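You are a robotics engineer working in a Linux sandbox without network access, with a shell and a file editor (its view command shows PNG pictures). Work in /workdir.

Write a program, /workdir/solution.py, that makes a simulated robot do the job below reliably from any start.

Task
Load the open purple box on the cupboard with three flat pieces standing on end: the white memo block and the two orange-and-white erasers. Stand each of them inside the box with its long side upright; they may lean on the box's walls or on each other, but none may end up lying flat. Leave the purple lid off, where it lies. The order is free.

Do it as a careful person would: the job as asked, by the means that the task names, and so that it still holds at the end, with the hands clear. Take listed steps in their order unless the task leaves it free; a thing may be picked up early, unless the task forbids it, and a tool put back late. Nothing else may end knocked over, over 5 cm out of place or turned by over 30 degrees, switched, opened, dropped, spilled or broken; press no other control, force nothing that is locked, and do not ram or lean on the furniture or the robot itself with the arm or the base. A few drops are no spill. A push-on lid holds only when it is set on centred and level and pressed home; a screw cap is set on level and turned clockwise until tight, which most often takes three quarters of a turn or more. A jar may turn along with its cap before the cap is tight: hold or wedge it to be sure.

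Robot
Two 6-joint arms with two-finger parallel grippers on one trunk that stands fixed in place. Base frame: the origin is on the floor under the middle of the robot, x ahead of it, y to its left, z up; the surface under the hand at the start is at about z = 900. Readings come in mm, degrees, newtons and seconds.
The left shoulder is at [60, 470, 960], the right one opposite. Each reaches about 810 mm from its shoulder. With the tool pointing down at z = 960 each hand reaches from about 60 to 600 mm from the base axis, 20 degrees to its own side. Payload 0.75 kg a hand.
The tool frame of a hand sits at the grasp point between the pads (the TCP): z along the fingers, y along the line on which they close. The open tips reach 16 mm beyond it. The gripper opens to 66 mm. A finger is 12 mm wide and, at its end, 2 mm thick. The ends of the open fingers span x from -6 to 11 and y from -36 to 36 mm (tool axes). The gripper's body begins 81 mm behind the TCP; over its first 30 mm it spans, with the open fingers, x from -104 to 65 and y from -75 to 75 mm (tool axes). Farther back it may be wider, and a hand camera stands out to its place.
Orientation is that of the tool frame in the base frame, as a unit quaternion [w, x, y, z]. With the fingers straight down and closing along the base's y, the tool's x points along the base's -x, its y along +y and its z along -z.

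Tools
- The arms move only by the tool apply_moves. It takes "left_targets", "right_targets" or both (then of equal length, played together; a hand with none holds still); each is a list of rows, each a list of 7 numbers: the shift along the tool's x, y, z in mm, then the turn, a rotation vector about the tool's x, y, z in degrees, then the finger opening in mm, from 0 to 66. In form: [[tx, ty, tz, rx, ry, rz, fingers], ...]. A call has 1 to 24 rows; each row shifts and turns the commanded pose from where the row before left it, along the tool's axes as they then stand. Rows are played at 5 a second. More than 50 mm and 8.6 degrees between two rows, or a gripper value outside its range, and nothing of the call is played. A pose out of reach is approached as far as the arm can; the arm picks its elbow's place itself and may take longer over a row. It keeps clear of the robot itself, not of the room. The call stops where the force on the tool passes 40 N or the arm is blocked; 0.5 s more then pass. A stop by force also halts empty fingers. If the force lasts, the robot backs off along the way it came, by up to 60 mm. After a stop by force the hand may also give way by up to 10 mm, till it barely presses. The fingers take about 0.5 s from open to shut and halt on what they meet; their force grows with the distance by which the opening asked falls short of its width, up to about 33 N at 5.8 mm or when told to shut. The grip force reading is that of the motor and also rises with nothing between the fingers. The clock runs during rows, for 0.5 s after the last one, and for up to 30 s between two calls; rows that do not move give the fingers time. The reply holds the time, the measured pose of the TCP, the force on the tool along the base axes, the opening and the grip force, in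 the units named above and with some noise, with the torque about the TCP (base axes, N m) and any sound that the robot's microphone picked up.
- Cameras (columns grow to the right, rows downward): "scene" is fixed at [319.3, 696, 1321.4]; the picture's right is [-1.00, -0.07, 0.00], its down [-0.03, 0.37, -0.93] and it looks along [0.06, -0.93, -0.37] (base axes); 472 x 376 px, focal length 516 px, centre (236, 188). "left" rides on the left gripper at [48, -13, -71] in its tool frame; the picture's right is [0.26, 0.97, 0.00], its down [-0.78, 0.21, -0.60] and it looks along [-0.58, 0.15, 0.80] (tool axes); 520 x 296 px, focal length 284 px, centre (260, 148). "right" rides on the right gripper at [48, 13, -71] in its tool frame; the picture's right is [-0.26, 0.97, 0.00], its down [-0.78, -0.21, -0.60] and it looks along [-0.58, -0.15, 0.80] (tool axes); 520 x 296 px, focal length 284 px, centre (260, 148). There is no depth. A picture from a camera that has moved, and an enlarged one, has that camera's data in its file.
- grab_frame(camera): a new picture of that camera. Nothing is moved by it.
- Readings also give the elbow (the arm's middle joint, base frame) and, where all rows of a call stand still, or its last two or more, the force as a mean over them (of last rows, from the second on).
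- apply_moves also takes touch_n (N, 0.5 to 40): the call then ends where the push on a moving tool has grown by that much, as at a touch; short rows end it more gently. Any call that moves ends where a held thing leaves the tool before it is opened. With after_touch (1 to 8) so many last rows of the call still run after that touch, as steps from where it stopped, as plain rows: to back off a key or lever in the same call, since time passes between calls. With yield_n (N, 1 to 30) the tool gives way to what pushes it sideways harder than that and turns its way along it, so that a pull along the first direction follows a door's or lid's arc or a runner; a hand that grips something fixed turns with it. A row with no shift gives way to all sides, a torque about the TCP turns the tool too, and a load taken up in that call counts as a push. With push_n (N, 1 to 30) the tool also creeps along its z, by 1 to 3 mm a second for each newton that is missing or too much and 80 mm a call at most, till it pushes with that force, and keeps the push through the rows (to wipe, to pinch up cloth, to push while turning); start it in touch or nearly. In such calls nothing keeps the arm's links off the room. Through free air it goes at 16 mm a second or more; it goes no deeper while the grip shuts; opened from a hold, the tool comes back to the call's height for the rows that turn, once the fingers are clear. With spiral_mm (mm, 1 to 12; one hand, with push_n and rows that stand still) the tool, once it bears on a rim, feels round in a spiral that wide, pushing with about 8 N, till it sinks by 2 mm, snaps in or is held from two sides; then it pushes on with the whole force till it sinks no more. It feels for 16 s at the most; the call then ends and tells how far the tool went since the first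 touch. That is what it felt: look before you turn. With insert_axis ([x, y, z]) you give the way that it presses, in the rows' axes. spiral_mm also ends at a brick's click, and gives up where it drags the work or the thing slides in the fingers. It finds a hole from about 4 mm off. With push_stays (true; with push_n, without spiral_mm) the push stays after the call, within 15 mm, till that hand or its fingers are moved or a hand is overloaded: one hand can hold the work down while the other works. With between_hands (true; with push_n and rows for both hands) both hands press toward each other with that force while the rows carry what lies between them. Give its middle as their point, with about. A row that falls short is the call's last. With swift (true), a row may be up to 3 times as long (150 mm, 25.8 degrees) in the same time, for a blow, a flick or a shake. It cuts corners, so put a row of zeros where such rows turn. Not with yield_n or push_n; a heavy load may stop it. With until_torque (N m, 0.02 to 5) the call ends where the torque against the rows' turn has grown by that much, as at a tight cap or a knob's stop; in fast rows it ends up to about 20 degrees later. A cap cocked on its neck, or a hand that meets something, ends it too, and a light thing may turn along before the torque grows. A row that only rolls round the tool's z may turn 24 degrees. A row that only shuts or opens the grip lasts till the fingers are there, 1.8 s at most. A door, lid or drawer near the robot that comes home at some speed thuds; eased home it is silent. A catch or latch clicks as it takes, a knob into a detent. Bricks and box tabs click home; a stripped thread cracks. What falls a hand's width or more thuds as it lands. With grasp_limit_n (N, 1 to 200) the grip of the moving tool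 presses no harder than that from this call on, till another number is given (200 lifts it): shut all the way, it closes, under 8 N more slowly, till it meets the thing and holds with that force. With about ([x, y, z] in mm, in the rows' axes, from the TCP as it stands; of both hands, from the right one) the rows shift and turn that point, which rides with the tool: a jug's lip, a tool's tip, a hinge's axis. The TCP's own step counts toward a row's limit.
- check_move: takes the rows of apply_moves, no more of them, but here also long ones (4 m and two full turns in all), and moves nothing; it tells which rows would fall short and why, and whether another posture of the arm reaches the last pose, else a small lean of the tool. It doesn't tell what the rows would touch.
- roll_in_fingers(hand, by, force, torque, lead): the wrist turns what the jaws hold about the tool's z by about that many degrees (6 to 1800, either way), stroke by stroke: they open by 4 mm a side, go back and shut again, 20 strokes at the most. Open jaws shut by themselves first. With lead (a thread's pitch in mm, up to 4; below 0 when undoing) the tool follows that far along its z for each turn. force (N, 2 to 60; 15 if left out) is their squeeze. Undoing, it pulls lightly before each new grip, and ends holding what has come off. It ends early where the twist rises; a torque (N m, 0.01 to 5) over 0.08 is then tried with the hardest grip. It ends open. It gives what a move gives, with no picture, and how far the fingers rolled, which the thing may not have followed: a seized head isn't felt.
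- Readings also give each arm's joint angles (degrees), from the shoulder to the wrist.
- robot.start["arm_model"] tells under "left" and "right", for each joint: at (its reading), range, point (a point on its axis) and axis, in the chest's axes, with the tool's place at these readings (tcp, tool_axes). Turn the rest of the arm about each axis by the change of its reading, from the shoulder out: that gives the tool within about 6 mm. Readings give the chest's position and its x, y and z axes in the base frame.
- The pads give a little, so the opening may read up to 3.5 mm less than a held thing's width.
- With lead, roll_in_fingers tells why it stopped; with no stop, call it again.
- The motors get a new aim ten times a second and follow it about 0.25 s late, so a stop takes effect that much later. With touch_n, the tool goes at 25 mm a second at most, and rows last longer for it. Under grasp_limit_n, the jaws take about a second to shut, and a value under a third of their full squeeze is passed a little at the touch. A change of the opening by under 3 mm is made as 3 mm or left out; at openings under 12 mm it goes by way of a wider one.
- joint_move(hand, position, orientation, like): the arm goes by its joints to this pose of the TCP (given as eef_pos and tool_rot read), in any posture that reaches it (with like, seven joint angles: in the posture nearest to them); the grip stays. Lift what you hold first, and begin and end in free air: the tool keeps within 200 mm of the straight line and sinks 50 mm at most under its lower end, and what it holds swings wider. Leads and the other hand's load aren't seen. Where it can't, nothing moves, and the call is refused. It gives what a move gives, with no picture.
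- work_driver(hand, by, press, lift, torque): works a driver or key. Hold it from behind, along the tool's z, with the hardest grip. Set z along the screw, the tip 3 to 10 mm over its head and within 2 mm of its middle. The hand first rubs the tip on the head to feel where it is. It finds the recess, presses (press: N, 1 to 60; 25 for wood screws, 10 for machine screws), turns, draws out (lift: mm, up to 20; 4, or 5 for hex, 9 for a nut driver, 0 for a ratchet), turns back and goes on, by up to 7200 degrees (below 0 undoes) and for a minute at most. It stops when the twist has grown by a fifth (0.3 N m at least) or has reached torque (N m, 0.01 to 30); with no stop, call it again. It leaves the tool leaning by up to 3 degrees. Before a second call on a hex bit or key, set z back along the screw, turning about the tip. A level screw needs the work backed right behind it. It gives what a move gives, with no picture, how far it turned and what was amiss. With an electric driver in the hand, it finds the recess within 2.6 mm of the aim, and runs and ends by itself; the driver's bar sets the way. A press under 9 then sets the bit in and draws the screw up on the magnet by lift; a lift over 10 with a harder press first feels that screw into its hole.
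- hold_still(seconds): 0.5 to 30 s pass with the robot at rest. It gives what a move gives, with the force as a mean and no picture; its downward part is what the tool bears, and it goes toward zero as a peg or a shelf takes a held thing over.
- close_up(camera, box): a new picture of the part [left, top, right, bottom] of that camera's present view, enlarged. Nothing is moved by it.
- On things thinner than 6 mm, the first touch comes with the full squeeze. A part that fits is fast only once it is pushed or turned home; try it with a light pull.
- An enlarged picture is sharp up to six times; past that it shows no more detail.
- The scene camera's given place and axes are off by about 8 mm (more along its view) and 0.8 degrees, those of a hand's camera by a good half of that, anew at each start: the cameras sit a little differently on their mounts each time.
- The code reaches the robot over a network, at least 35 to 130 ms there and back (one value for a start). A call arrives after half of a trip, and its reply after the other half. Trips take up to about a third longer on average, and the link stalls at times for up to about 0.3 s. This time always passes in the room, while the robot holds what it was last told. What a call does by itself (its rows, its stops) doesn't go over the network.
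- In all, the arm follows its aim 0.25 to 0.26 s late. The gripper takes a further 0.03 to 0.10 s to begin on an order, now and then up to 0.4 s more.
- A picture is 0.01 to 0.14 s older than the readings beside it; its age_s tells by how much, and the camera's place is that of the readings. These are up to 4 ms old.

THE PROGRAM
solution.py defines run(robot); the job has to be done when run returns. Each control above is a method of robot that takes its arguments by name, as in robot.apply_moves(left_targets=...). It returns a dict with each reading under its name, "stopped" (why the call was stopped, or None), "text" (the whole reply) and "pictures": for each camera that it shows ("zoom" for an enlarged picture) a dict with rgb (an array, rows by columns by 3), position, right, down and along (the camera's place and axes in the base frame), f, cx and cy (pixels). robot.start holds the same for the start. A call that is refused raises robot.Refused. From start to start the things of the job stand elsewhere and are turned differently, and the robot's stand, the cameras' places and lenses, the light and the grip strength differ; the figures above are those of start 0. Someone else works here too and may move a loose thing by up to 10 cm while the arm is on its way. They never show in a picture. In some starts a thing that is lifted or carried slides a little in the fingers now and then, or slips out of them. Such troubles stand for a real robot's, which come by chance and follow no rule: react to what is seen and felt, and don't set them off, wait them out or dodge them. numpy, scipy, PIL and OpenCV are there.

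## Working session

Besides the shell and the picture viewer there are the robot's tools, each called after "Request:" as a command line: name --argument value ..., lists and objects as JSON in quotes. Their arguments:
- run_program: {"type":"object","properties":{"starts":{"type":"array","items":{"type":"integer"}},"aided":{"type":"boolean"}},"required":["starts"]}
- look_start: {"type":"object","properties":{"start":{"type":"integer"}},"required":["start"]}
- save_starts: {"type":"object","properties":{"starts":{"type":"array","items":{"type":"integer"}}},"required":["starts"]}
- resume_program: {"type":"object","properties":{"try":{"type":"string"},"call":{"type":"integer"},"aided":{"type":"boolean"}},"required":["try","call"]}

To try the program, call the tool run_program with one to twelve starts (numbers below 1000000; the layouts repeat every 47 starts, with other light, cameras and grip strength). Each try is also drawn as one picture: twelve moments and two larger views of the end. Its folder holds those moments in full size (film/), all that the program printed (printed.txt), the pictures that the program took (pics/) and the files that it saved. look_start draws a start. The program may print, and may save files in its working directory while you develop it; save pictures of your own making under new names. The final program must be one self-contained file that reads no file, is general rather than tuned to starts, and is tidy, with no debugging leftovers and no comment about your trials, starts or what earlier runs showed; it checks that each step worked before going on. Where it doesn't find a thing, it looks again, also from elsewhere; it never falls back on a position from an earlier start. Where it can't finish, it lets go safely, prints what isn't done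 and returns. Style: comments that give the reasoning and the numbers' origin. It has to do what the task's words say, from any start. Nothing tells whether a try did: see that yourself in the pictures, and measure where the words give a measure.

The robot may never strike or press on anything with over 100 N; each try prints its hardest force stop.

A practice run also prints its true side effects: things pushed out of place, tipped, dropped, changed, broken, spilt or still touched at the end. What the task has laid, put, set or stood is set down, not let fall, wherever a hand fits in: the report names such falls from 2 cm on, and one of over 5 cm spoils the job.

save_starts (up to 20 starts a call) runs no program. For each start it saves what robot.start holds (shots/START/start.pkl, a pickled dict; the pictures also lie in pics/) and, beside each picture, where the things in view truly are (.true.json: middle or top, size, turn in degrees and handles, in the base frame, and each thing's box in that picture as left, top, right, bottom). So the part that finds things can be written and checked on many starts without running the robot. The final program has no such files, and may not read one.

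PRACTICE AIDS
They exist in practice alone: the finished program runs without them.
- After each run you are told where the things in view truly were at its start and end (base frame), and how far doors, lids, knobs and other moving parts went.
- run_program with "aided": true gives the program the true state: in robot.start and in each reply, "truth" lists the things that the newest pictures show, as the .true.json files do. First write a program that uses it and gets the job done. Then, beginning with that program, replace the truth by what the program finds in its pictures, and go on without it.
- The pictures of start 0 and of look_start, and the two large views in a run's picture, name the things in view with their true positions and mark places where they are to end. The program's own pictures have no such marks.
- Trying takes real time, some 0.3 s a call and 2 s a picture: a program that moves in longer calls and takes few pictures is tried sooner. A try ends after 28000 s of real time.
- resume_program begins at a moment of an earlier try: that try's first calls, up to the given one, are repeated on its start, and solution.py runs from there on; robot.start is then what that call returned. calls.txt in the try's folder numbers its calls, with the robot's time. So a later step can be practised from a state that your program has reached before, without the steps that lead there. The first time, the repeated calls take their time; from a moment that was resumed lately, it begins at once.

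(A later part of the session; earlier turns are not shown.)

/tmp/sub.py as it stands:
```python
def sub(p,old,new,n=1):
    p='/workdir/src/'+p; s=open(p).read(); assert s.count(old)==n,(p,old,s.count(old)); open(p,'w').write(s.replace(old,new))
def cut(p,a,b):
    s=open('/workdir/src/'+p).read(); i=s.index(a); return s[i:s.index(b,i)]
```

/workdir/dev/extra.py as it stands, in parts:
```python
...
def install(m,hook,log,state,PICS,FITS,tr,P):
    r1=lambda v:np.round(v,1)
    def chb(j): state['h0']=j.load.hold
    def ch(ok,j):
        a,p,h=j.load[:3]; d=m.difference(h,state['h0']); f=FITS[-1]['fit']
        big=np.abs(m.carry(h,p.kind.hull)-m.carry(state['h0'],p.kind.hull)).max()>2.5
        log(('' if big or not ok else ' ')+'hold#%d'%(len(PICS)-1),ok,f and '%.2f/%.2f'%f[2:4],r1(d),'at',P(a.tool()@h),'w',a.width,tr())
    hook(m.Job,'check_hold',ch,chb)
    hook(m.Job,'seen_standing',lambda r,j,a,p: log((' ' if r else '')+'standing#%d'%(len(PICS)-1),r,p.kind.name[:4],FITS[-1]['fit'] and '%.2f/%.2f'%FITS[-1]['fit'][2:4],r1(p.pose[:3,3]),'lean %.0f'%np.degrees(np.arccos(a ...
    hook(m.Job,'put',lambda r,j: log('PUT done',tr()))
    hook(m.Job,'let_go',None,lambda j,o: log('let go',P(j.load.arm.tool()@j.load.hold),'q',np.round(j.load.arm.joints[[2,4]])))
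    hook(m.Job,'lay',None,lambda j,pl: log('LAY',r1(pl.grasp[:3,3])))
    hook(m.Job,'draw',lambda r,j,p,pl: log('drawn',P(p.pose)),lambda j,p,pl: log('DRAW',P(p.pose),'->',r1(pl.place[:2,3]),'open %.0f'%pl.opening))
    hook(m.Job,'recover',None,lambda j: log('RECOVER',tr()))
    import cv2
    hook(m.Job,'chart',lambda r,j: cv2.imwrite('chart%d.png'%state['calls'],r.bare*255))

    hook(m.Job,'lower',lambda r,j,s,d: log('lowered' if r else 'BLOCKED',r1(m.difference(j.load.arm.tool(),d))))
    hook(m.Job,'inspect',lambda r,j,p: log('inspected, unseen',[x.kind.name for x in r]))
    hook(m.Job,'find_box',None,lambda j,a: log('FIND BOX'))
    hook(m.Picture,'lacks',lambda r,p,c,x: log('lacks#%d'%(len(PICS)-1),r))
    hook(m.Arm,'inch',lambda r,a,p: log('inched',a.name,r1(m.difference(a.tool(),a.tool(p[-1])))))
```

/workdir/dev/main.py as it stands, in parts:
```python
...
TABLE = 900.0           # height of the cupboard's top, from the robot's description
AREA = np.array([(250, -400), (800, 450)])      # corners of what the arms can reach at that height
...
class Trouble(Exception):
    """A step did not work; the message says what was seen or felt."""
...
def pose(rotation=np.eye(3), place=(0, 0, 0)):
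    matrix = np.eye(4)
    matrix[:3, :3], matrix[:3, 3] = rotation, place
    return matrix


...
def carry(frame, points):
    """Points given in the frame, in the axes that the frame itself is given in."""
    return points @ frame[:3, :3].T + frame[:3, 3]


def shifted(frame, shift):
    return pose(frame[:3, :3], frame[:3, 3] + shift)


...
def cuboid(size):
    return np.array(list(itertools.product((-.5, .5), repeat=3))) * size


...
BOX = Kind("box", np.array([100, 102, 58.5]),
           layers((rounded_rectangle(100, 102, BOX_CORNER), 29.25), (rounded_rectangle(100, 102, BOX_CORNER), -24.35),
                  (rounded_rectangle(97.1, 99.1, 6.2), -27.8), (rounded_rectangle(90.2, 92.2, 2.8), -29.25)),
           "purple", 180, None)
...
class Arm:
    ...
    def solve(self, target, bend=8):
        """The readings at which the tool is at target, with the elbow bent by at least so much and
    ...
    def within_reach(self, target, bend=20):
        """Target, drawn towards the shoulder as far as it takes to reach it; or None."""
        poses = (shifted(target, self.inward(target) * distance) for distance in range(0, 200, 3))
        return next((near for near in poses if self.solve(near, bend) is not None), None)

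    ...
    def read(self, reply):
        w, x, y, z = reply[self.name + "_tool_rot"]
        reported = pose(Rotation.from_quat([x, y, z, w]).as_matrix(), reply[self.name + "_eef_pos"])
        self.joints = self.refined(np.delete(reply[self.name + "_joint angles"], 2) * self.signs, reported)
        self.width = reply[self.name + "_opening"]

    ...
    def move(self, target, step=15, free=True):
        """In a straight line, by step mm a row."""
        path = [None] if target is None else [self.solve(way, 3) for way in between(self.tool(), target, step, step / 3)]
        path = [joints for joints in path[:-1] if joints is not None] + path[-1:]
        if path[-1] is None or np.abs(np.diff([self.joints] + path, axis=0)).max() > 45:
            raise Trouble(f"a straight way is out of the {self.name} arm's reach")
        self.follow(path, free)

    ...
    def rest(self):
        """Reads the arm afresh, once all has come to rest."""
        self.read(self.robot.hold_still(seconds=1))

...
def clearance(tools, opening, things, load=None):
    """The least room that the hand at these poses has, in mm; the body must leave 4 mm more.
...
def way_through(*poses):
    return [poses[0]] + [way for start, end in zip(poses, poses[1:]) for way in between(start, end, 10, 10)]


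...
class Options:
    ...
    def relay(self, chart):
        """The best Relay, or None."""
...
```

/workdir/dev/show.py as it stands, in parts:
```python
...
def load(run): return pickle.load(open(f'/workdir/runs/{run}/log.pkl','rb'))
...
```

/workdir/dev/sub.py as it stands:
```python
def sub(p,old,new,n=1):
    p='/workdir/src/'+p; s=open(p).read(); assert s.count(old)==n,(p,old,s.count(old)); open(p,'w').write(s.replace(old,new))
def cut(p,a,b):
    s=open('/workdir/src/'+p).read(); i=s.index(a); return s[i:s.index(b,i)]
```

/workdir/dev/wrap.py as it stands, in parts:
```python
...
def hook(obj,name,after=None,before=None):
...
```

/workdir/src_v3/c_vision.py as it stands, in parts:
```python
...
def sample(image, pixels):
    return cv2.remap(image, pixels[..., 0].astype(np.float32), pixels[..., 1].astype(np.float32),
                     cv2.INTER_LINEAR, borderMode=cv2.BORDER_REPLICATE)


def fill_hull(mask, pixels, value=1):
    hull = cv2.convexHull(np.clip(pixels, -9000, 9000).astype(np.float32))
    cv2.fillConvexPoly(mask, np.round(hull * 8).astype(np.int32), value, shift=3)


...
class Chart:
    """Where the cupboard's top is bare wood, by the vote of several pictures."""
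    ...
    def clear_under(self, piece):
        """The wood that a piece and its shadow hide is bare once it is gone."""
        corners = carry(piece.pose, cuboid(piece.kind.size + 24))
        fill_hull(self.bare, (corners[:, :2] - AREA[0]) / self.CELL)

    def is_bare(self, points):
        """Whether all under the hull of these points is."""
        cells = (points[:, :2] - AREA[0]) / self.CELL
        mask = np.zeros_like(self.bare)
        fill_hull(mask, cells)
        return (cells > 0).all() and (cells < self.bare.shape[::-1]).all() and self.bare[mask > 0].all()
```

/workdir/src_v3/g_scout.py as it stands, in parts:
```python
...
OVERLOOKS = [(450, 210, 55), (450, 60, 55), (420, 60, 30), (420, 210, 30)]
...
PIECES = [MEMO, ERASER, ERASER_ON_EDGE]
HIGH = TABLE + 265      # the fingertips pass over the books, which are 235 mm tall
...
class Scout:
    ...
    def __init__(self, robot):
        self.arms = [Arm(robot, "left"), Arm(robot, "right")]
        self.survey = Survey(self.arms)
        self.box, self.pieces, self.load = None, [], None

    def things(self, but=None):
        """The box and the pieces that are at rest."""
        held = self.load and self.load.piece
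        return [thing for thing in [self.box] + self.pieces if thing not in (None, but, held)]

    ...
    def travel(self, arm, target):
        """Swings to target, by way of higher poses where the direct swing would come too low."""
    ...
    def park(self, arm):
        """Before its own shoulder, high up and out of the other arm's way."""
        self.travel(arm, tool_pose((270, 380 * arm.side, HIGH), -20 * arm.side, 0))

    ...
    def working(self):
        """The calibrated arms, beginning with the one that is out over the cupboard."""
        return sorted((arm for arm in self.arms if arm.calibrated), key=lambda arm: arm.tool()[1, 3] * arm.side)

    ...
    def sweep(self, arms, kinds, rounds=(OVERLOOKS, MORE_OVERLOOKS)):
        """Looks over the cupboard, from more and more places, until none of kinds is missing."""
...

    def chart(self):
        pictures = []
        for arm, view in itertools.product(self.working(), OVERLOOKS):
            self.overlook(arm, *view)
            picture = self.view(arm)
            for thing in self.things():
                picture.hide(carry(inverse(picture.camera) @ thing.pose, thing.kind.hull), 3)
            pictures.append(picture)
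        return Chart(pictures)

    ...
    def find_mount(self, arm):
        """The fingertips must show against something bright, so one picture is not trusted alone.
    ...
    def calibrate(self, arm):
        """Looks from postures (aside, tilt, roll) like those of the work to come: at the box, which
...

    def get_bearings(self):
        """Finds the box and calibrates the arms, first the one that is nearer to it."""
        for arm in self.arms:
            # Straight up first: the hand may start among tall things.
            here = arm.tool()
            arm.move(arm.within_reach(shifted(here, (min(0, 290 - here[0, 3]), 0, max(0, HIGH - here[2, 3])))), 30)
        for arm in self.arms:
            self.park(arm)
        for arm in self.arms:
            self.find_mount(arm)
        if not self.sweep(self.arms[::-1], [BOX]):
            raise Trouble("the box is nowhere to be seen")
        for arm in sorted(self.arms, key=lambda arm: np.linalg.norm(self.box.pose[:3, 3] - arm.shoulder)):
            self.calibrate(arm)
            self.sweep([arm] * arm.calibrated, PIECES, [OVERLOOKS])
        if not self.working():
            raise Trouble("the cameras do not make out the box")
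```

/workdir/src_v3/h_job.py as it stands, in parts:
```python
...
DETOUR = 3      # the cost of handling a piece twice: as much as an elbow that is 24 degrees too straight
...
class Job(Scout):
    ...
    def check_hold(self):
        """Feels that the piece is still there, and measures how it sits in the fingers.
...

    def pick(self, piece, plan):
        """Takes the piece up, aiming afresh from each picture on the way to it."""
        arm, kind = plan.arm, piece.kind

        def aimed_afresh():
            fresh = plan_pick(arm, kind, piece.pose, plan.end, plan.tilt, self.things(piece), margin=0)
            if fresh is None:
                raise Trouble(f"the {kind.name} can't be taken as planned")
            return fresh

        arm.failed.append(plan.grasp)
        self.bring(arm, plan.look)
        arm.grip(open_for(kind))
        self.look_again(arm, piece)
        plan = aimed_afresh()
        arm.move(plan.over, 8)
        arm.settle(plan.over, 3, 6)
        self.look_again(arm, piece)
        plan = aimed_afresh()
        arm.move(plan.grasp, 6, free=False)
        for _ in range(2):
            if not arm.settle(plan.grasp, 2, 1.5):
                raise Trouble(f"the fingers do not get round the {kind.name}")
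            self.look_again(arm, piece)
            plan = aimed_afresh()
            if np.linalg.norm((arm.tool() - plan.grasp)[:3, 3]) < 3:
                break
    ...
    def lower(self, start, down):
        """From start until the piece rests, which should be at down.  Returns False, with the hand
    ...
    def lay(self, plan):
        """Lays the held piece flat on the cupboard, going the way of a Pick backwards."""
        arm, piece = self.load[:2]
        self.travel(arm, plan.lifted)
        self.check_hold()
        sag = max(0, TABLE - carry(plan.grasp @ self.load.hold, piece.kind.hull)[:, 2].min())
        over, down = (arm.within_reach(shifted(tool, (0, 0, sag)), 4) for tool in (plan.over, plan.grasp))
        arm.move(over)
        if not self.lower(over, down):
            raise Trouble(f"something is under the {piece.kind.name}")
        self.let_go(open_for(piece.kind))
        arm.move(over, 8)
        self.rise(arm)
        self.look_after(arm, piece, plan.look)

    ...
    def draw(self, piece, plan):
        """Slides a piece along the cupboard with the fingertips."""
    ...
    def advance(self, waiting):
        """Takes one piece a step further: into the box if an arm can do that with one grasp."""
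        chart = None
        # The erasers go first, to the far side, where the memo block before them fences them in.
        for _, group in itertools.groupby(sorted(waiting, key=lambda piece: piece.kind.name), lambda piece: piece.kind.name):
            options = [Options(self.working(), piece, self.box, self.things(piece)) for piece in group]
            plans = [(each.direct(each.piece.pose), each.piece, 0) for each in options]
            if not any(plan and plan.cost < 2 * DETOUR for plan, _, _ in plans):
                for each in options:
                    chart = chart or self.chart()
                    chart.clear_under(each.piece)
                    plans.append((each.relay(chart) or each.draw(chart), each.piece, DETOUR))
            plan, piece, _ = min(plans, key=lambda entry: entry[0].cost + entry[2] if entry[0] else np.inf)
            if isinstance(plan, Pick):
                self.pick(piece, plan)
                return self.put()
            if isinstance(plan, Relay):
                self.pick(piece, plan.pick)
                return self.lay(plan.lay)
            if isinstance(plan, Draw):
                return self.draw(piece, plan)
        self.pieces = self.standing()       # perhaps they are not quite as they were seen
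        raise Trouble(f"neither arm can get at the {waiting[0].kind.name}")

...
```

View /workdir/runs/026_start64/film.png

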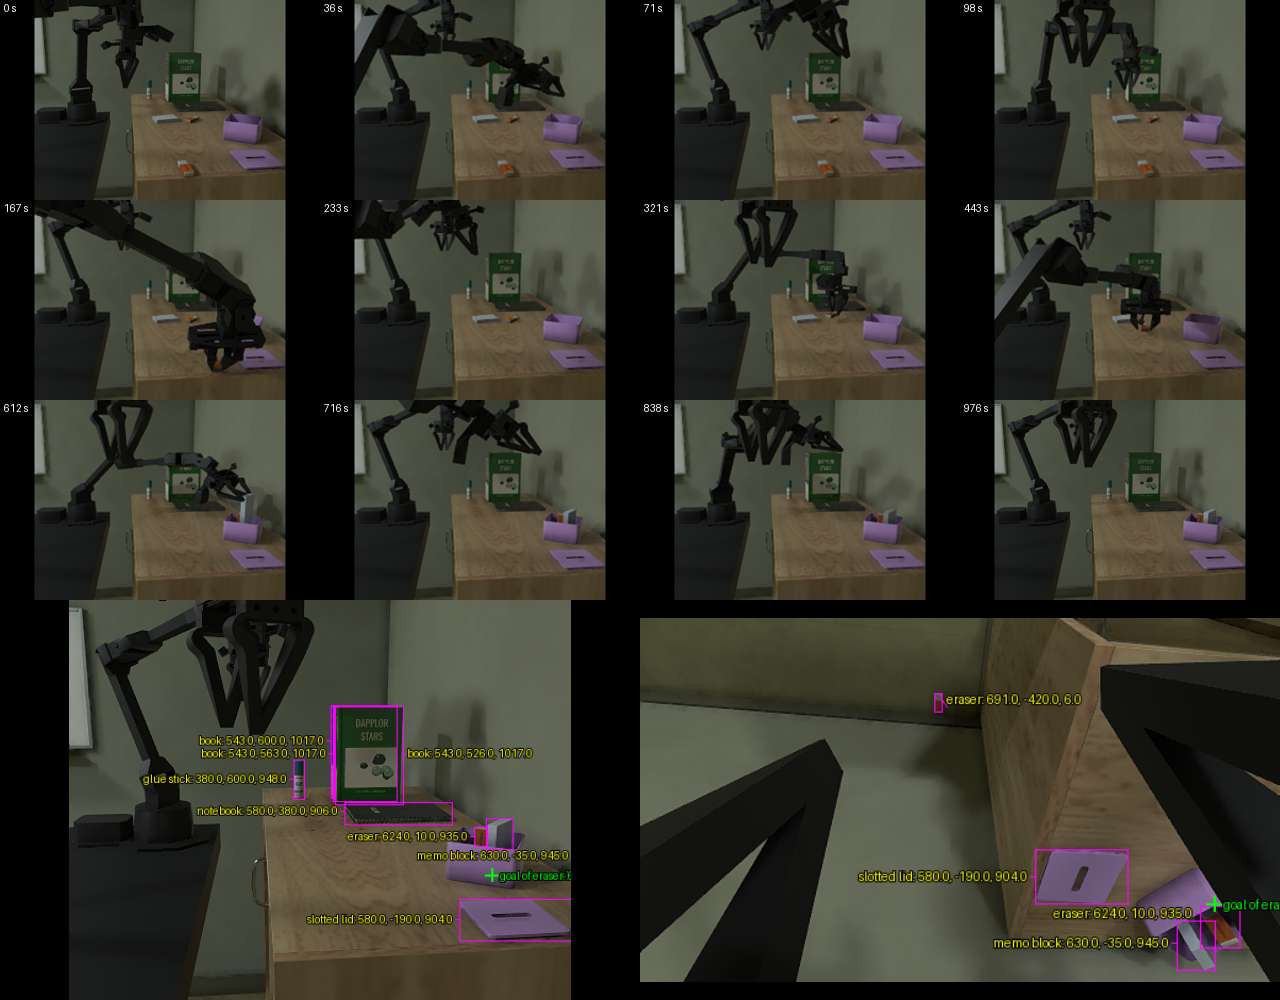

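```bash
cd /workdir; for f in $(grep -lE 'left the tool|not in the fingers' runs/*/log.txt); do echo "== $f"; n=$(grep -nE 'TROUBLE.*(left the tool|not in the fingers)' $f | head -1 | cut -d: -f1); head -$n $f | grep -E 'hold#' | tail -1 | cut -c1-220; tail -n +$n $f | grep RECOVER | head -1 | cut -c1-200; done; ls runs/02[56]*/chart*; python3 - <<'E'
import cv2,glob,numpy as np
fs=sorted(glob.glob('/workdir/runs/02[356]*/chart*.png'))[:12]
ims=[cv2.resize(cv2.imread(f),None,fx=1.2,fy=1.2,interpolation=0) for f in fs]
for f,i in zip(fs,ims): cv2.putText(i,f.split('/')[3],(2,12),0,.45,(0,0,255)); i[:,-2:]=(255,0,0)
while len(ims)%6: ims.append(ims[0]*0)
cv2.imwrite('/workdir/pics/m1.png',np.vstack([np.hstack(ims[i:i+6]) for i in range(0,len(ims),6)]))
E
```

```text
== runs/011_start0/log.txt
[306 350]  hold#112 True 1.00/0.82 [ 0.3  0.9 -0.3 -0.1  0.   0.1] at [483.8  27.6 907.3] yaw 131.7 tilt 0.4 w 57.0 m[480,25,908] t0; e[519,-80,935] t90; e[569,-105,935] t90;
[308 354] RECOVER m[439,73,907] t0; e[519,-80,935] t90; e[569,-105,935] t90;
== runs/020_start16/log.txt
[118 134]  hold#47 True 0.92/0.75 [-0.6  1.   0.5  0.6 -0.1  0.8] at [ 550.9 -153.4  905.7] yaw -168.0 tilt 0.4 w 21.1 m[474,80,907] t0; e[376,-69,906] t0; e[553,-155,906] t0;
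[120 138] RECOVER m[474,80,907] t0; e[376,-69,906] t0; e[497,-192,906] t0;
== runs/023_start0/log.txt
[371 466]  hold#149 True 1.00/0.80 [ 0.3 -0.1 -0.2 -0.2  0.1  0. ] at [481.   28.3 907.1] yaw 132.1 tilt 0.2 w 57.0 m[479,24,907] t0; e[526,-77,935] t90; e[578,-101,935] t90;
[373 470] RECOVER m[465,41,907] t0; e[526,-77,935] t90; e[578,-101,935] t90;
== runs/026_start64/log.txt
[127 167]  hold#54 True 0.95/0.80 [-1.2 -0.4  0.3  0.2 -0.   0. ] at [ 472.  -210.   905.9] yaw 89.0 tilt 0.6 w 20.9 m[407,183,907] t0; e[506,168,906] t0; e[468,-211,906] t0;
[129 172] RECOVER m[407,183,907] t0; e[506,168,906] t0; e[691,-420,6] t180;
runs/025_start53/chart229.png
runs/025_start53/chart272.png
runs/025_start64/chart180.png
runs/026_start64/chart224.png
```

View /workdir/pics/m1.png

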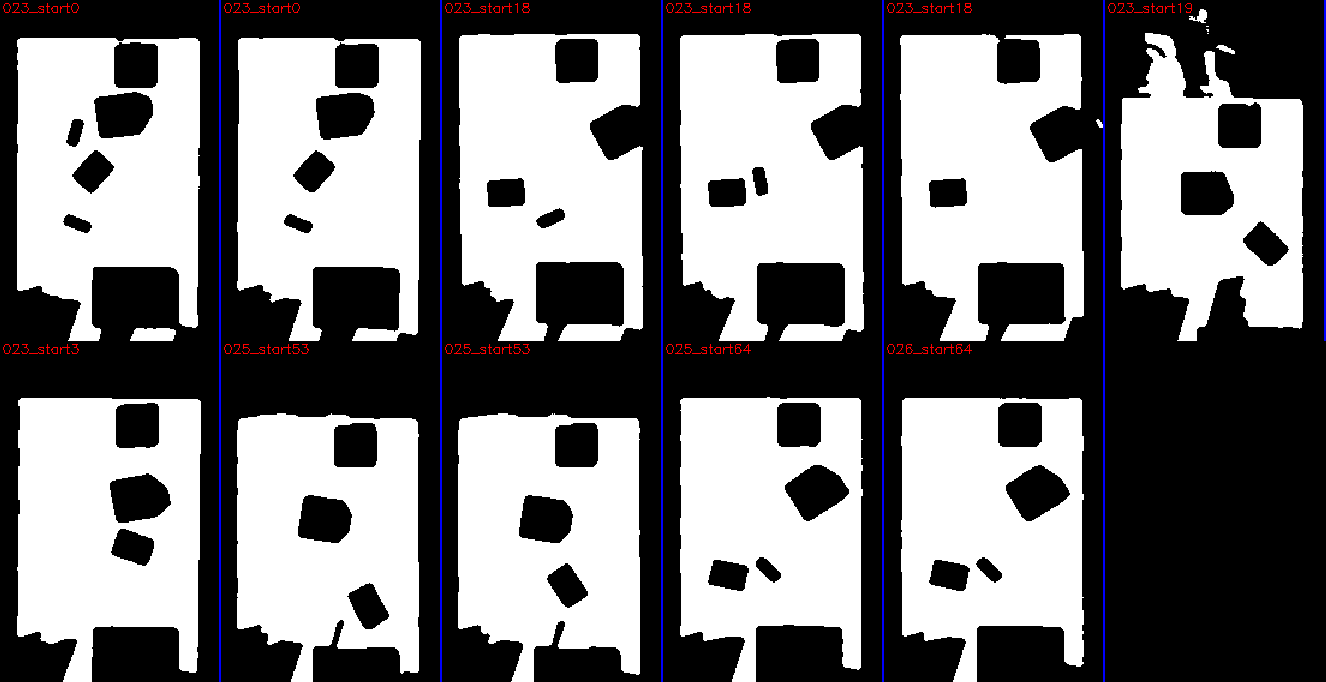

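```bash
cd /workdir/dev; cat > e2.py <<'E'
from sub import *
sub('c_vision.py','''    def is_bare(self, points):''','''    def refuges(self, place):
        """Shifts from place, the best first, to where a piece could fall without harm: it may
        tumble a hand's width, and should neither go over an edge nor land on anything."""
        _, labels = cv2.connectedComponents(self.bare)
        top = np.zeros_like(self.bare)
        if labels.any():
            fill_hull(top, np.argwhere(labels == np.bincount(labels[labels > 0]).argmax())[:, ::-1])
        shifts = np.array(list(itertools.product(range(-160, 161, 20), range(-160, 161, 20), [0])))
        cells = (place + shifts)[None, :, :2] - AREA[0]
        inside, room = (sample(cv2.distanceTransform(mask, cv2.DIST_L2, 3), cells / self.CELL)[0] * self.CELL
                        for mask in (top, self.bare))
        worth = np.minimum(inside, 150) + np.minimum(room, 70) / 2 - np.linalg.norm(shifts, axis=1) / 4
        order = np.argsort(-worth)
        return shifts[order[:np.flatnonzero(~shifts[order].any(1))[0]]]      # those better than staying

    def is_bare(self, points):''')
G='g_scout.py'
sub(G,'''        self.box, self.pieces, self.load = None, [], None
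''','''        self.box, self.pieces, self.load, self.chart = None, [], None, None
''')
sub(G,'''    def chart(self):
        pictures = []''','''    def make_chart(self):
        pictures = []''')
sub(G,'''        return Chart(pictures)''','''        self.chart = Chart(pictures)''')
sub(G,cut(G,'    def get_bearings(self):','        if not self.working():'),'''    def get_bearings(self):
        """Finds the box, calibrates the arms (first the one that is nearer to it) and charts the top."""
        for arm in self.arms:
            # Straight up first: the hand may start among tall things.
            here = arm.tool()
            arm.move(arm.within_reach(shifted(here, (min(0, 290 - here[0, 3]), 0, max(0, HIGH - here[2, 3])))), 30)
        for arm in self.arms:
            self.park(arm)
        raw = [arm for arm in self.arms if not arm.calibrated]
        for arm in raw:
            self.find_mount(arm)
        if not self.sweep(self.arms[::-1], [BOX]):
            raise Trouble("the box is nowhere to be seen")
        for arm in sorted(raw, key=lambda arm: np.linalg.norm(self.box.pose[:3, 3] - arm.shoulder)):
            self.calibrate(arm)
            self.sweep([arm] * arm.calibrated, PIECES, [OVERLOOKS])
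''')
sub(G,'''            raise Trouble("the cameras do not make out the box")
''','''            raise Trouble("the cameras do not make out the box")
        self.make_chart()
''')
H='h_job.py'
sub(H,'''    def pick(self, piece, plan):''','''    def hoist(self, plan):
        """Tool poses that take the held piece from just over its place up to carrying height.
        It is kept low until it is away from the cupboard's edges, in case it slips."""
        arm, piece, hold, _ = self.load
        start = arm.within_reach(shifted(plan.over, (0, 0, 20)), 12)

        def room(way):
            return clearance(way, piece.kind.size[1], self.things(), (piece.kind, hold))

        for shift in [] if start is None else self.chart.refuges((start @ hold)[:3, 3]):
            low, high = shifted(start, shift), shifted(start, shift + (0, 0, 80))
            near, far = way_through(plan.over, start, low), way_through(shifted(start, shift / 2), low, high)
            if (all(arm.solve(tool, 10) is not None for tool in near + far)
                    and arm.solve(high, 25) is not None and room(near) > 3 and room(far) > 15):
                return [start, low, high]
        return [plan.lifted]

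    def pick(self, piece, plan):''')
sub(H,'''        arm.move(plan.over, 8)
        arm.move(plan.lifted, 20)
        self.check_hold()
''','''        self.chart.clear_under(piece)
        arm.move(plan.over, 8)
        for tool in self.hoist(plan):
            arm.move(tool)
        self.check_hold()
''')
sub(H,'''        self.travel(arm, plan.lifted)
        self.check_hold()
''','''        *rest, high = self.hoist(plan)
        self.travel(arm, high)
        self.check_hold()
''')
sub(H,'''        arm.move(over)
        if not self.lower(over, down):''','''        for tool in rest[::-1]:
            arm.move(shifted(tool, (0, 0, sag)))
        arm.move(over)
        if not self.lower(over, down):''')
sub(H,'''        chart = None
        # The erasers''','''        stale = True
        # The erasers''')
sub(H,'''                for each in options:
                    chart = chart or self.chart()
                    chart.clear_under(each.piece)
                    plans.append((each.relay(chart) or each.draw(chart), each.piece, DETOUR))
''','''                if stale:
                    self.make_chart()
                    stale = False
                for each in options:
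                    self.chart.clear_under(each.piece)
                    plans.append((each.relay(self.chart) or each.draw(self.chart), each.piece, DETOUR))
''')
sub(H,'''        if not self.working():
            self.get_bearings()''','''        if self.chart is None:
            self.get_bearings()''')
E
python3 e2.py; sed -i "s/hook(m.Job,'chart',lambda r,j: cv2.imwrite('chart%d.png'%state\['calls'\],r.bare\*255))/hook(m.Job,'make_chart',lambda r,j: cv2.imwrite('chart%d.png'%state['calls'],j.chart.bare*255))/" extra.py; cat >> extra.py <<'E'
    hook(m.Job,'hoist',lambda r,j,p: log('hoist',[np.round(t[:3,3]).tolist() for t in r],'%.1fs'%state['dt']))
E
cd ..; ./build.sh; grep -n "chart" dev/extra.py dev/t5.py; cat dev/t5.py
```

```text
dev/extra.py:17:    hook(m.Job,'make_chart',lambda r,j: cv2.imwrite('chart%d.png'%state['calls'],j.chart.bare*255))
dev/t5.py:6:def chart(x0,y0):
dev/t5.py:20:    g=np.random.default_rng(seed); T,x0,y0=layout(SH[seed%len(SH)]); c=chart(x0,y0)
dev/t5.py:29:    j.chart=lambda: chart(x0,y0)
"offline planner: shown layouts (no args) or random ones (seed range)"
from dbg import *
import os,json,time,sys
class R: pass
START=pickle.load(open('../shots/0/start.pkl','rb'))
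def chart(x0,y0):
    c=m.Chart.__new__(m.Chart); xs,ys=np.meshgrid(*(np.arange(a,b,3) for a,b in m.AREA.T))
    b=(xs>x0-295)&(xs<x0+135)&(ys>y0-65)&~((abs(xs-x0)<54)&(abs(ys-y0)<55))&~((abs(xs-580)<110)&(abs(ys-y0-570)<82))
    c.bare=b.astype(np.uint8); return c
def layout(s):
    T=json.load(open(f'../shots/{s}/pics/000_scene.true.json'))['things']; out=[]; x0,y0=580,None
    for t in T:
        if t['name']=='slotted lid': x0,y0=t['centre'][:2]
        if t['name']=='notebook' and y0 is None: y0=t['centre'][1]-570
        k,O=truth(t)
        if k: out.append(m.Thing(k,m.lying(k,*O[:2,3],m.bearing(O[:,0]))))
    return out,x0,y0
SH=sorted(int(x) for x in os.listdir('../shots'))
def rand(seed):
    g=np.random.default_rng(seed); T,x0,y0=layout(SH[seed%len(SH)]); c=chart(x0,y0)
    while 1:
        N=[m.Thing(t.kind,m.lying(t.kind,*(t.pose[:2,3]+g.uniform(-1,1,2)*(25 if t.kind is m.BOX else 50)),g.uniform(0,360))) for t in T]
        if all(c.is_bare(m.carry(t.pose,m.cuboid(t.kind.size+10))) for t in N) and all(m.distance_to(m.carry(a.pose,m.edge_points(m.cuboid(a.kind.size),4)),b).min()>15 and np.linalg.norm((a.pose-b.pose)[:2,3])>(60 if m.BOX.name in(a.kind.name,b.kind.name) else 30) for a in N for b in N if a is not b): return N,x0,y0
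def sim(name,T,x0,y0):
    r=R(); r.start=START; j=m.Job(r); out=[name,'box%s'%[t for t in T if t.kind is m.BOX][0].pose[:2,3].round()]; t0=time.time()
    j.box=[t for t in T if t.kind is m.BOX][0]; j.pieces=[t for t in T if t.kind is not m.BOX]
    init=' '.join('%s%s%.0f'%(t.kind.name[0],t.pose[:2,3].round(),m.bearing(t.pose[:,0])) for t in T)
    for a in j.arms: a.calibrated=True
    j.chart=lambda: chart(x0,y0)
    def pick(p,pl): j.load=m.Load(pl.arm,p,m.inverse(pl.grasp)@p.pose,pl); out.append('| %s %s a%d c%.1f'%(p.kind.name[:3],pl.arm.name[0],pl.tilt,pl.cost))
    def put():
        a,p,h,e=j.load; e=e.end; u=m.best_put(a,p.kind,h,m.stands(p.kind,e,j.box,j.standing()),j.things())
        if u is None: raise m.Trouble('no put')
        sg=m.pose(m.rot_y(8),m.PINCH-m.rot_y(8)@m.PINCH+(0,0,4))@h
        v=m.best_put(a,p.kind,sg,m.stands(p.kind,e,j.box,j.standing()),j.things())
        if v is None: out.append('SAGFAIL')
        out.append('@%.0f'%(m.rot_z(u.stand.heading)[:,0]@(u.stand.place-j.box.pose)[:3,3]))
        p.pose=u.stand.place; ln=np.degrees(np.arccos(abs(p.pose[2,0]))); p.pose=j.on_foot(p); p.standing=True; j.load=None; out.append('h%.0f l%.0f q%.0f/%.0f'%(u.stand.heading,ln,*a.solve(u.down)[[2,4]]))
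    def lay(pl): pl=pl.grasp@j.load.hold; j.load.piece.pose=pl; j.load=None; out.append('LAY%s%.0f'%(pl[:2,3].round(),m.bearing(pl[:,0])))
    def draw(p,pl): out.append('| %s %s %s%s c%.1f'%('HOOK' if np.allclose((pl.place-p.pose)[:2,3],(pl.finish-pl.start)[:2,3]) else 'PRESS',p.kind.name[:3],pl.arm.name[0],(pl.place-p.pose)[:2,3].round(),pl.cost)); p.pose=pl.place
    j.pick,j.put,j.lay,j.draw=pick,put,lay,draw
    try:
        for i in range(12):
            w=[p for p in j.pieces if not p.standing]
            if not w: break
            j.advance(w)
        else: raise m.Trouble('loop')
    except m.Trouble as e: out.append('FAIL %s %s'%(e,init))
    print(*out,'%.0fs'%(time.time()-t0),flush=True)
if __name__=='__main__':
    if sys.argv[1]=='s':
        for s in (map(int,sys.argv[2:]) if sys.argv[2:] else SH): sim(str(s),*layout(s))
    else:
        for s in map(int,sys.argv[2:]): sim('r%d'%s,*rand(s))
```

```bash
cd /workdir/dev; cat > e3.py <<'E'
from sub import *
H='h_job.py'
sub(H,cut(H,'        *rest, high = self.hoist(plan)','        if not self.lower(over, down):'),'''        way = self.hoist(plan)[::-1] + [plan.over, plan.grasp]
        self.travel(arm, way[0])
        self.check_hold()
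        sag = max(0, TABLE - carry(plan.grasp @ self.load.hold, piece.kind.hull)[:, 2].min())
        *way, over, down = (arm.within_reach(shifted(tool, (0, 0, sag)), 4) for tool in way[1:])
        for tool in way + [over]:
            arm.move(tool)
''')
E
python3 e3.py; python3 - <<'E'
s=open('t5.py').read()
s=s.replace("    j.chart=lambda: chart(x0,y0)\n","""    def mk():
        j.chart=chart(x0,y0)
        for t in j.things(): m.fill_hull(j.chart.bare,(m.carry(t.pose,m.cuboid(t.kind.size+6))[:,:2]-m.AREA[0])/3,0)
    j.make_chart=mk; mk()
    edge=lambda p: min(p[0]-x0+295,x0+135-p[0],p[1]-y0+65)
""")
s=s.replace("pl.tilt,pl.cost))\n","pl.tilt,pl.cost)); j.chart.clear_under(p); t1=time.time(); h=j.hoist(pl); out.append('E%.0f>%.0f(%.0f,%.1fs)'%(edge(p.pose[:3,3]),edge((h[-1]@j.load.hold)[:3,3]),np.linalg.norm((h[-1]-pl.over)[:2,3]),time.time()-t1))\n")
open('t5.py','w').write(s)
E
cd ..; ./build.sh; cd dev; export OMP_NUM_THREADS=1; (python3 t5.py s 0 3 4 6 7 8 9 10 > /tmp/a.txt 2>&1 &  python3 t5.py s 11 12 13 15 16 17 18 19 > /tmp/b.txt 2>&1; wait); cat /tmp/a.txt /tmp/b.txt
```

```text
0 box[ 540. -116.] | era r a40 c0.8 E68>143(100,0.1s) @33 h77 l4 q75/49 | era l a25 c0.0 E144>134(15,0.0s) LAY[430. -70.]140 | era r a35 c0.7 E145>136(12,0.0s) @36 h-8 l4 q76/51 | mem l a25 c5.1 E194>192(0,0.0s) @16 h-48 l2 q34/26 61s
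3 box[576. -11.] | era r a35 c1.3 E62>145(89,0.1s) @32 h69 l4 q47/44 | era l a35 c3.0 E196>193(0,0.0s) @28 h-26 l0 q43/37 | HOOK mem l[-12.  38.] c2.8 | mem l a30 c0.3 E155>159(0,0.0s) @13 h-31 l2 q58/26 47s
4 box[639.   8.] | era l a35 c4.1 E98>153(60,0.0s) @11 h-29 l0 q41/33 | era l a35 c4.9 E110>150(57,0.0s) @4 h-54 l0 q44/34 | mem l a35 c2.1 E64>148(80,0.0s) @-19 h-44 l2 q51/32 28s
6 box[499.  42.] | era l a35 c0.3 E176>172(0,0.0s) @36 h-81 l4 q72/45 | era l a35 c0.4 E53>132(100,0.0s) @35 h9 l4 q64/61 | HOOK mem l[-36.  18.] c-0.2 | mem l a35 c-1.0 E138>180(40,0.0s) @18 h-81 l2 q74/47 45s
7 box[544.  50.] | era l a35 c0.3 E44>140(108,0.0s) @35 h-63 l4 q69/33 | era l a35 c1.1 E77>138(60,0.0s) @32 h17 l4 q47/70 | mem l a35 c-0.7 E148>150(0,0.0s) @17 h-68 l2 q70/38 40s
8 box[640.  99.] | era l a35 c1.0 E117>158(40,0.0s) @36 h-37 l4 q51/32 | era l a35 c1.6 E60>157(100,0.0s) @19 h-52 l4 q58/35 | mem l a35 c0.7 E113>153(40,0.0s) @-8 h-37 l2 q70/23 32s
9 box[560.  88.] | era l a35 c0.3 E74>157(144,0.0s) @36 h-3 l4 q63/46 | era r a20 c0.0 E21>122(108,0.1s) LAY[ 430. -130.]120 | era l a35 c0.4 E75>153(100,0.0s) @35 h-93 l4 q55/66 | mem l a35 c-1.0 E204>208(20,0.0s) @18 h-3 l2 q70/45 67s
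10 box[509.  33.] | era r a35 c0.7 E107>145(72,0.0s) @35 h19 l4 q51/45 | era r a35 c1.3 E33>155(120,0.0s) @17 h9 l4 q53/53 | mem l a35 c0.8 E87>170(80,0.0s) @-5 h14 l2 q50/74 31s
11 box[561. -46.] | era r a35 c0.3 E88>166(80,0.0s) @35 h73 l4 q51/48 | era l a35 c2.6 E126>162(45,0.0s) @22 h-37 l0 q44/32 | mem l a30 c1.4 E172>176(0,0.0s) @-14 h-17 l2 q51/43 26s
12 box[633. 139.] | era l a35 c0.3 E42>162(126,0.0s) @35 h-7 l4 q56/39 | era l a35 c1.3 E101>160(85,0.0s) @17 h-17 l4 q67/29 | mem l a35 c0.7 E82>166(80,0.0s) @-5 h-12 l2 q74/30 32s
13 box[557. -22.] | era r a35 c0.4 E56>153(102,0.0s) @35 h48 l4 q60/28 | era l a35 c1.3 E189>194(0,0.0s) @36 h-42 l4 q43/35 | mem l a40 c3.5 E96>156(60,0.0s) @-12 h-37 l2 q60/35 28s
15 box[590.  28.] | era l a35 c0.9 E179>207(45,0.0s) @36 h-17 l4 q45/42 | era l a35 c1.7 E103>161(60,0.0s) @19 h-2 l4 q45/54 | mem l a35 c0.7 E182>184(0,0.0s) @-8 h-17 l2 q62/38 39s
16 box[ 661. -133.] | era r a30 c0.9 E91>148(72,0.0s) @35 h13 l4 q56/29 | era r a35 c1.4 E162>166(0,0.0s) @17 h3 l4 q55/41 | mem r a35 c0.8 E189>175(21,0.0s) @-5 h8 l2 q62/36 26s
17 box[617. -23.] | era r a30 c2.1 E31>147(126,0.0s) @35 h53 l4 q42/33 | era l a10 c0.0 E209>201(24,0.0s) LAY[460.  80.]80 | era r a35 c1.9 E175>168(9,0.0s) @15 h53 l4 q46/37 | mem l a25 c3.5 E122>159(40,0.0s) SAGFAIL @33 h-37 l2 q30/28 50s
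18 box[681. -62.] | era r a35 c6.3 E100>156(60,0.0s) @18 h41 l0 q27/40 | era l a20 c0.0 E202>205(0,0.0s) LAY[490.  50.]-100 | era r a35 c7.1 E205>198(9,0.0s) @-0 h41 l4 q34/41 | mem l a20 c0.0 E117>154(40,0.0s) LAY[400.  80.]20 | mem r a30 c2.5 E115>151(57,0.0s) @-27 h61 l2 q44/45 63s
19 box[491.  78.] | era l a35 c0.3 E54>152(102,0.0s) @36 h-91 l4 q70/57 | era l a35 c0.4 E56>154(172,0.0s) @35 h-1 l4 q82/46 | HOOK mem l[-57.  57.] c1.0 | mem l a30 c-0.9 E126>168(40,0.0s) @18 h-91 l2 q78/58 51s
```

```bash
cd /workdir; grep -H Trouble runs/02[3-6]*/printed.txt | cut -c1-150
```

```text
runs/023_start0/printed.txt:Trouble: the eraser is no longer where it was.
runs/023_start0/printed.txt:Trouble: the left arm stopped in row 7 (left hand): the held thing left the tool; the commanded pose is now the measured o
runs/023_start0/printed.txt:Trouble: the left arm stopped in row 7 (left hand): the held thing left the tool; the commanded pose is now the measured o
runs/023_start19/printed.txt:Trouble: the eraser is no longer where it was.
runs/025_start54/printed.txt:Trouble: the eraser is no longer where it was.
runs/025_start54/printed.txt:Trouble: the right arm stopped in row 2 (right hand): the force on the tool passed its limit at 40 N (the readings are fr
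runs/025_start64/printed.txt:Trouble: the eraser is not quite where it was.
runs/025_start64/printed.txt:Trouble: the left hand has met something.
runs/025_start64/printed.txt:Trouble: the left hand has met something.
runs/026_start54/printed.txt:Trouble: the eraser is no longer where it was.
runs/026_start64/printed.txt:Trouble: the eraser is no longer where it was.
runs/026_start64/printed.txt:Trouble: the right arm stopped in row 7 (right hand): the held thing left the tool; the commanded pose is now the measure
runs/026_start64/printed.txt:Trouble: a piece is nowhere to be seen.
runs/026_start64/printed.txt:Trouble: a piece is nowhere to be seen.
runs/026_start64/printed.txt:Trouble: a piece is nowhere to be seen.
runs/026_start64/printed.txt:Trouble: a piece is nowhere to be seen.
```

Request:
run_program --starts '[64,16,0,56]' --aided true

```text
start 64: the program ran to its end; ended at 494 s after 385 calls; force stops 0; side effects: none; picture: runs/027_start64/film.png
truly, at the start (base frame, mm): memo block middle [407.0, 183.0, 907.0], turned -78.0 degrees; eraser middle [506.0, 168.0, 906.0], turned 45.0 degrees; eraser middle [398.0, -224.0, 906.0], turned 94.0 degrees; slotted lid middle [580.0, -190.0, 904.0], turned 0.0 degrees; slot box middle [617.0, -23.0, 929.0], turned 148.0 degrees
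truly, at the end (base frame, mm): memo block middle [637.0, -46.0, 945.0], turned 42.0 degrees; slot box top [617.0, -23.0, 904.0], turned 147.0 degrees; eraser middle [618.0, -6.0, 935.0], turned 3.0 degrees; eraser middle [623.0, 12.0, 935.0], turned -177.0 degrees; glue stick middle [380.0, 600.0, 948.0], turned 0.0 degrees; book middle [543.0, 526.0, 1017.0], turned -90.0 degrees; book middle [543.0, 563.0, 1017.0], turned -90.0 degrees; book middle [543.0, 600.0, 1017.0], turned -90.0 degrees; notebook middle [580.0, 380.0, 906.0], turned 90.0 degrees
Trouble: the right arm stopped in row 4 (right hand): the held thing left the tool; the commanded pose is now the measured one.
All three pieces were stood in the box.
done t 494.3 calls 385

start 16: the program ran to its end; ended at 323 s after 286 calls; force stops 0; side effects: none; picture: runs/027_start16/film.png
truly, at the start (base frame, mm): memo block middle [474.0, 80.0, 907.0], turned -68.0 degrees; eraser middle [376.0, -69.0, 906.0], turned -45.0 degrees; eraser middle [553.0, -156.0, 906.0], turned -167.0 degrees; glue stick middle [380.0, 500.0, 948.0], turned 0.0 degrees; book middle [543.0, 500.0, 1017.0], turned -90.0 degrees; book middle [543.0, 463.0, 1017.0], turned -90.0 degrees; book middle [543.0, 426.0, 1017.0], turned -90.0 degrees; slotted lid middle [580.0, -290.0, 904.0], turned 0.0 degrees; slot box middle [661.0, -133.0, 929.0], turned -167.0 degrees
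truly, at the end (base frame, mm): memo block middle [652.0, -134.0, 945.0], turned 103.0 degrees; eraser middle [669.0, -111.0, 935.0], turned 59.0 degrees; eraser middle [694.0, -116.0, 935.0], turned 59.0 degrees; glue stick middle [380.0, 500.0, 948.0], turned 0.0 degrees; book middle [543.0, 426.0, 1017.0], turned -90.0 degrees; book middle [543.0, 463.0, 1017.0], turned -90.0 degrees; book middle [543.0, 500.0, 1017.0], turned -90.0 degrees; notebook middle [580.0, 280.0, 906.0], turned 90.0 degrees; slotted lid middle [580.0, -290.0, 904.0], turned 0.0 degrees
All three pieces were stood in the box.
done t 323.4 calls 286

start 0: the program ran to its end; ended at 542 s after 462 calls; force stops 0; side effects: none; picture: runs/027_start0/film.png
truly, at the start (base frame, mm): memo block middle [479.0, 24.0, 907.0], turned 42.0 degrees; eraser middle [353.0, 144.0, 906.0], turned 24.0 degrees; eraser middle [429.0, -72.0, 906.0], turned 106.0 degrees; slot box middle [540.0, -116.0, 929.0], turned 82.0 degrees; slotted lid middle [580.0, -240.0, 904.0], turned 0.0 degrees; notebook middle [580.0, 330.0, 906.0], turned 90.0 degrees
truly, at the end (base frame, mm): memo block middle [542.0, -102.0, 945.0], turned -8.0 degrees; eraser middle [525.0, -79.0, 935.0], turned -97.0 degrees; eraser middle [562.0, -82.0, 935.0], turned 83.0 degrees; book middle [543.0, 476.0, 1017.0], turned -90.0 degrees; notebook middle [580.0, 330.0, 906.0], turned 90.0 degrees; slotted lid middle [580.0, -240.0, 904.0], turned 0.0 degrees
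Trouble: the eraser is not quite where it was.
All three pieces were stood in the box.
done t 542.4 calls 462

start 56: the program ran to its end; ended at 415 s after 369 calls; force stops 0; side effects: none; picture: runs/027_start56/film.png
truly, at the start (base frame, mm): memo block middle [561.0, 195.0, 907.0], turned -107.0 degrees; eraser middle [409.0, 162.0, 906.0], turned -124.0 degrees; eraser middle [511.0, -184.0, 906.0], turned -17.0 degrees; slot box middle [560.0, 88.0, 929.0], turned -93.0 degrees; slotted lid middle [630.0, -140.0, 904.0], turned 0.0 degrees; notebook middle [630.0, 430.0, 906.0], turned 90.0 degrees
truly, at the end (base frame, mm): memo block middle [556.0, 72.0, 945.0], turned -3.0 degrees; slot box top [558.0, 88.0, 904.0], turned -93.0 degrees; eraser middle [539.0, 53.0, 935.0], turned -93.0 degrees; eraser middle [577.0, 50.0, 935.0], turned -93.0 degrees; notebook middle [630.0, 430.0, 906.0], turned 90.0 degrees
truly, parts that move: right cupboard door slides from 0 (shut) to 335 (open) mm: 0 at the start, 0 to 0 on the way, 0 at the end
All three pieces were stood in the box.
done t 415.0 calls 369
```

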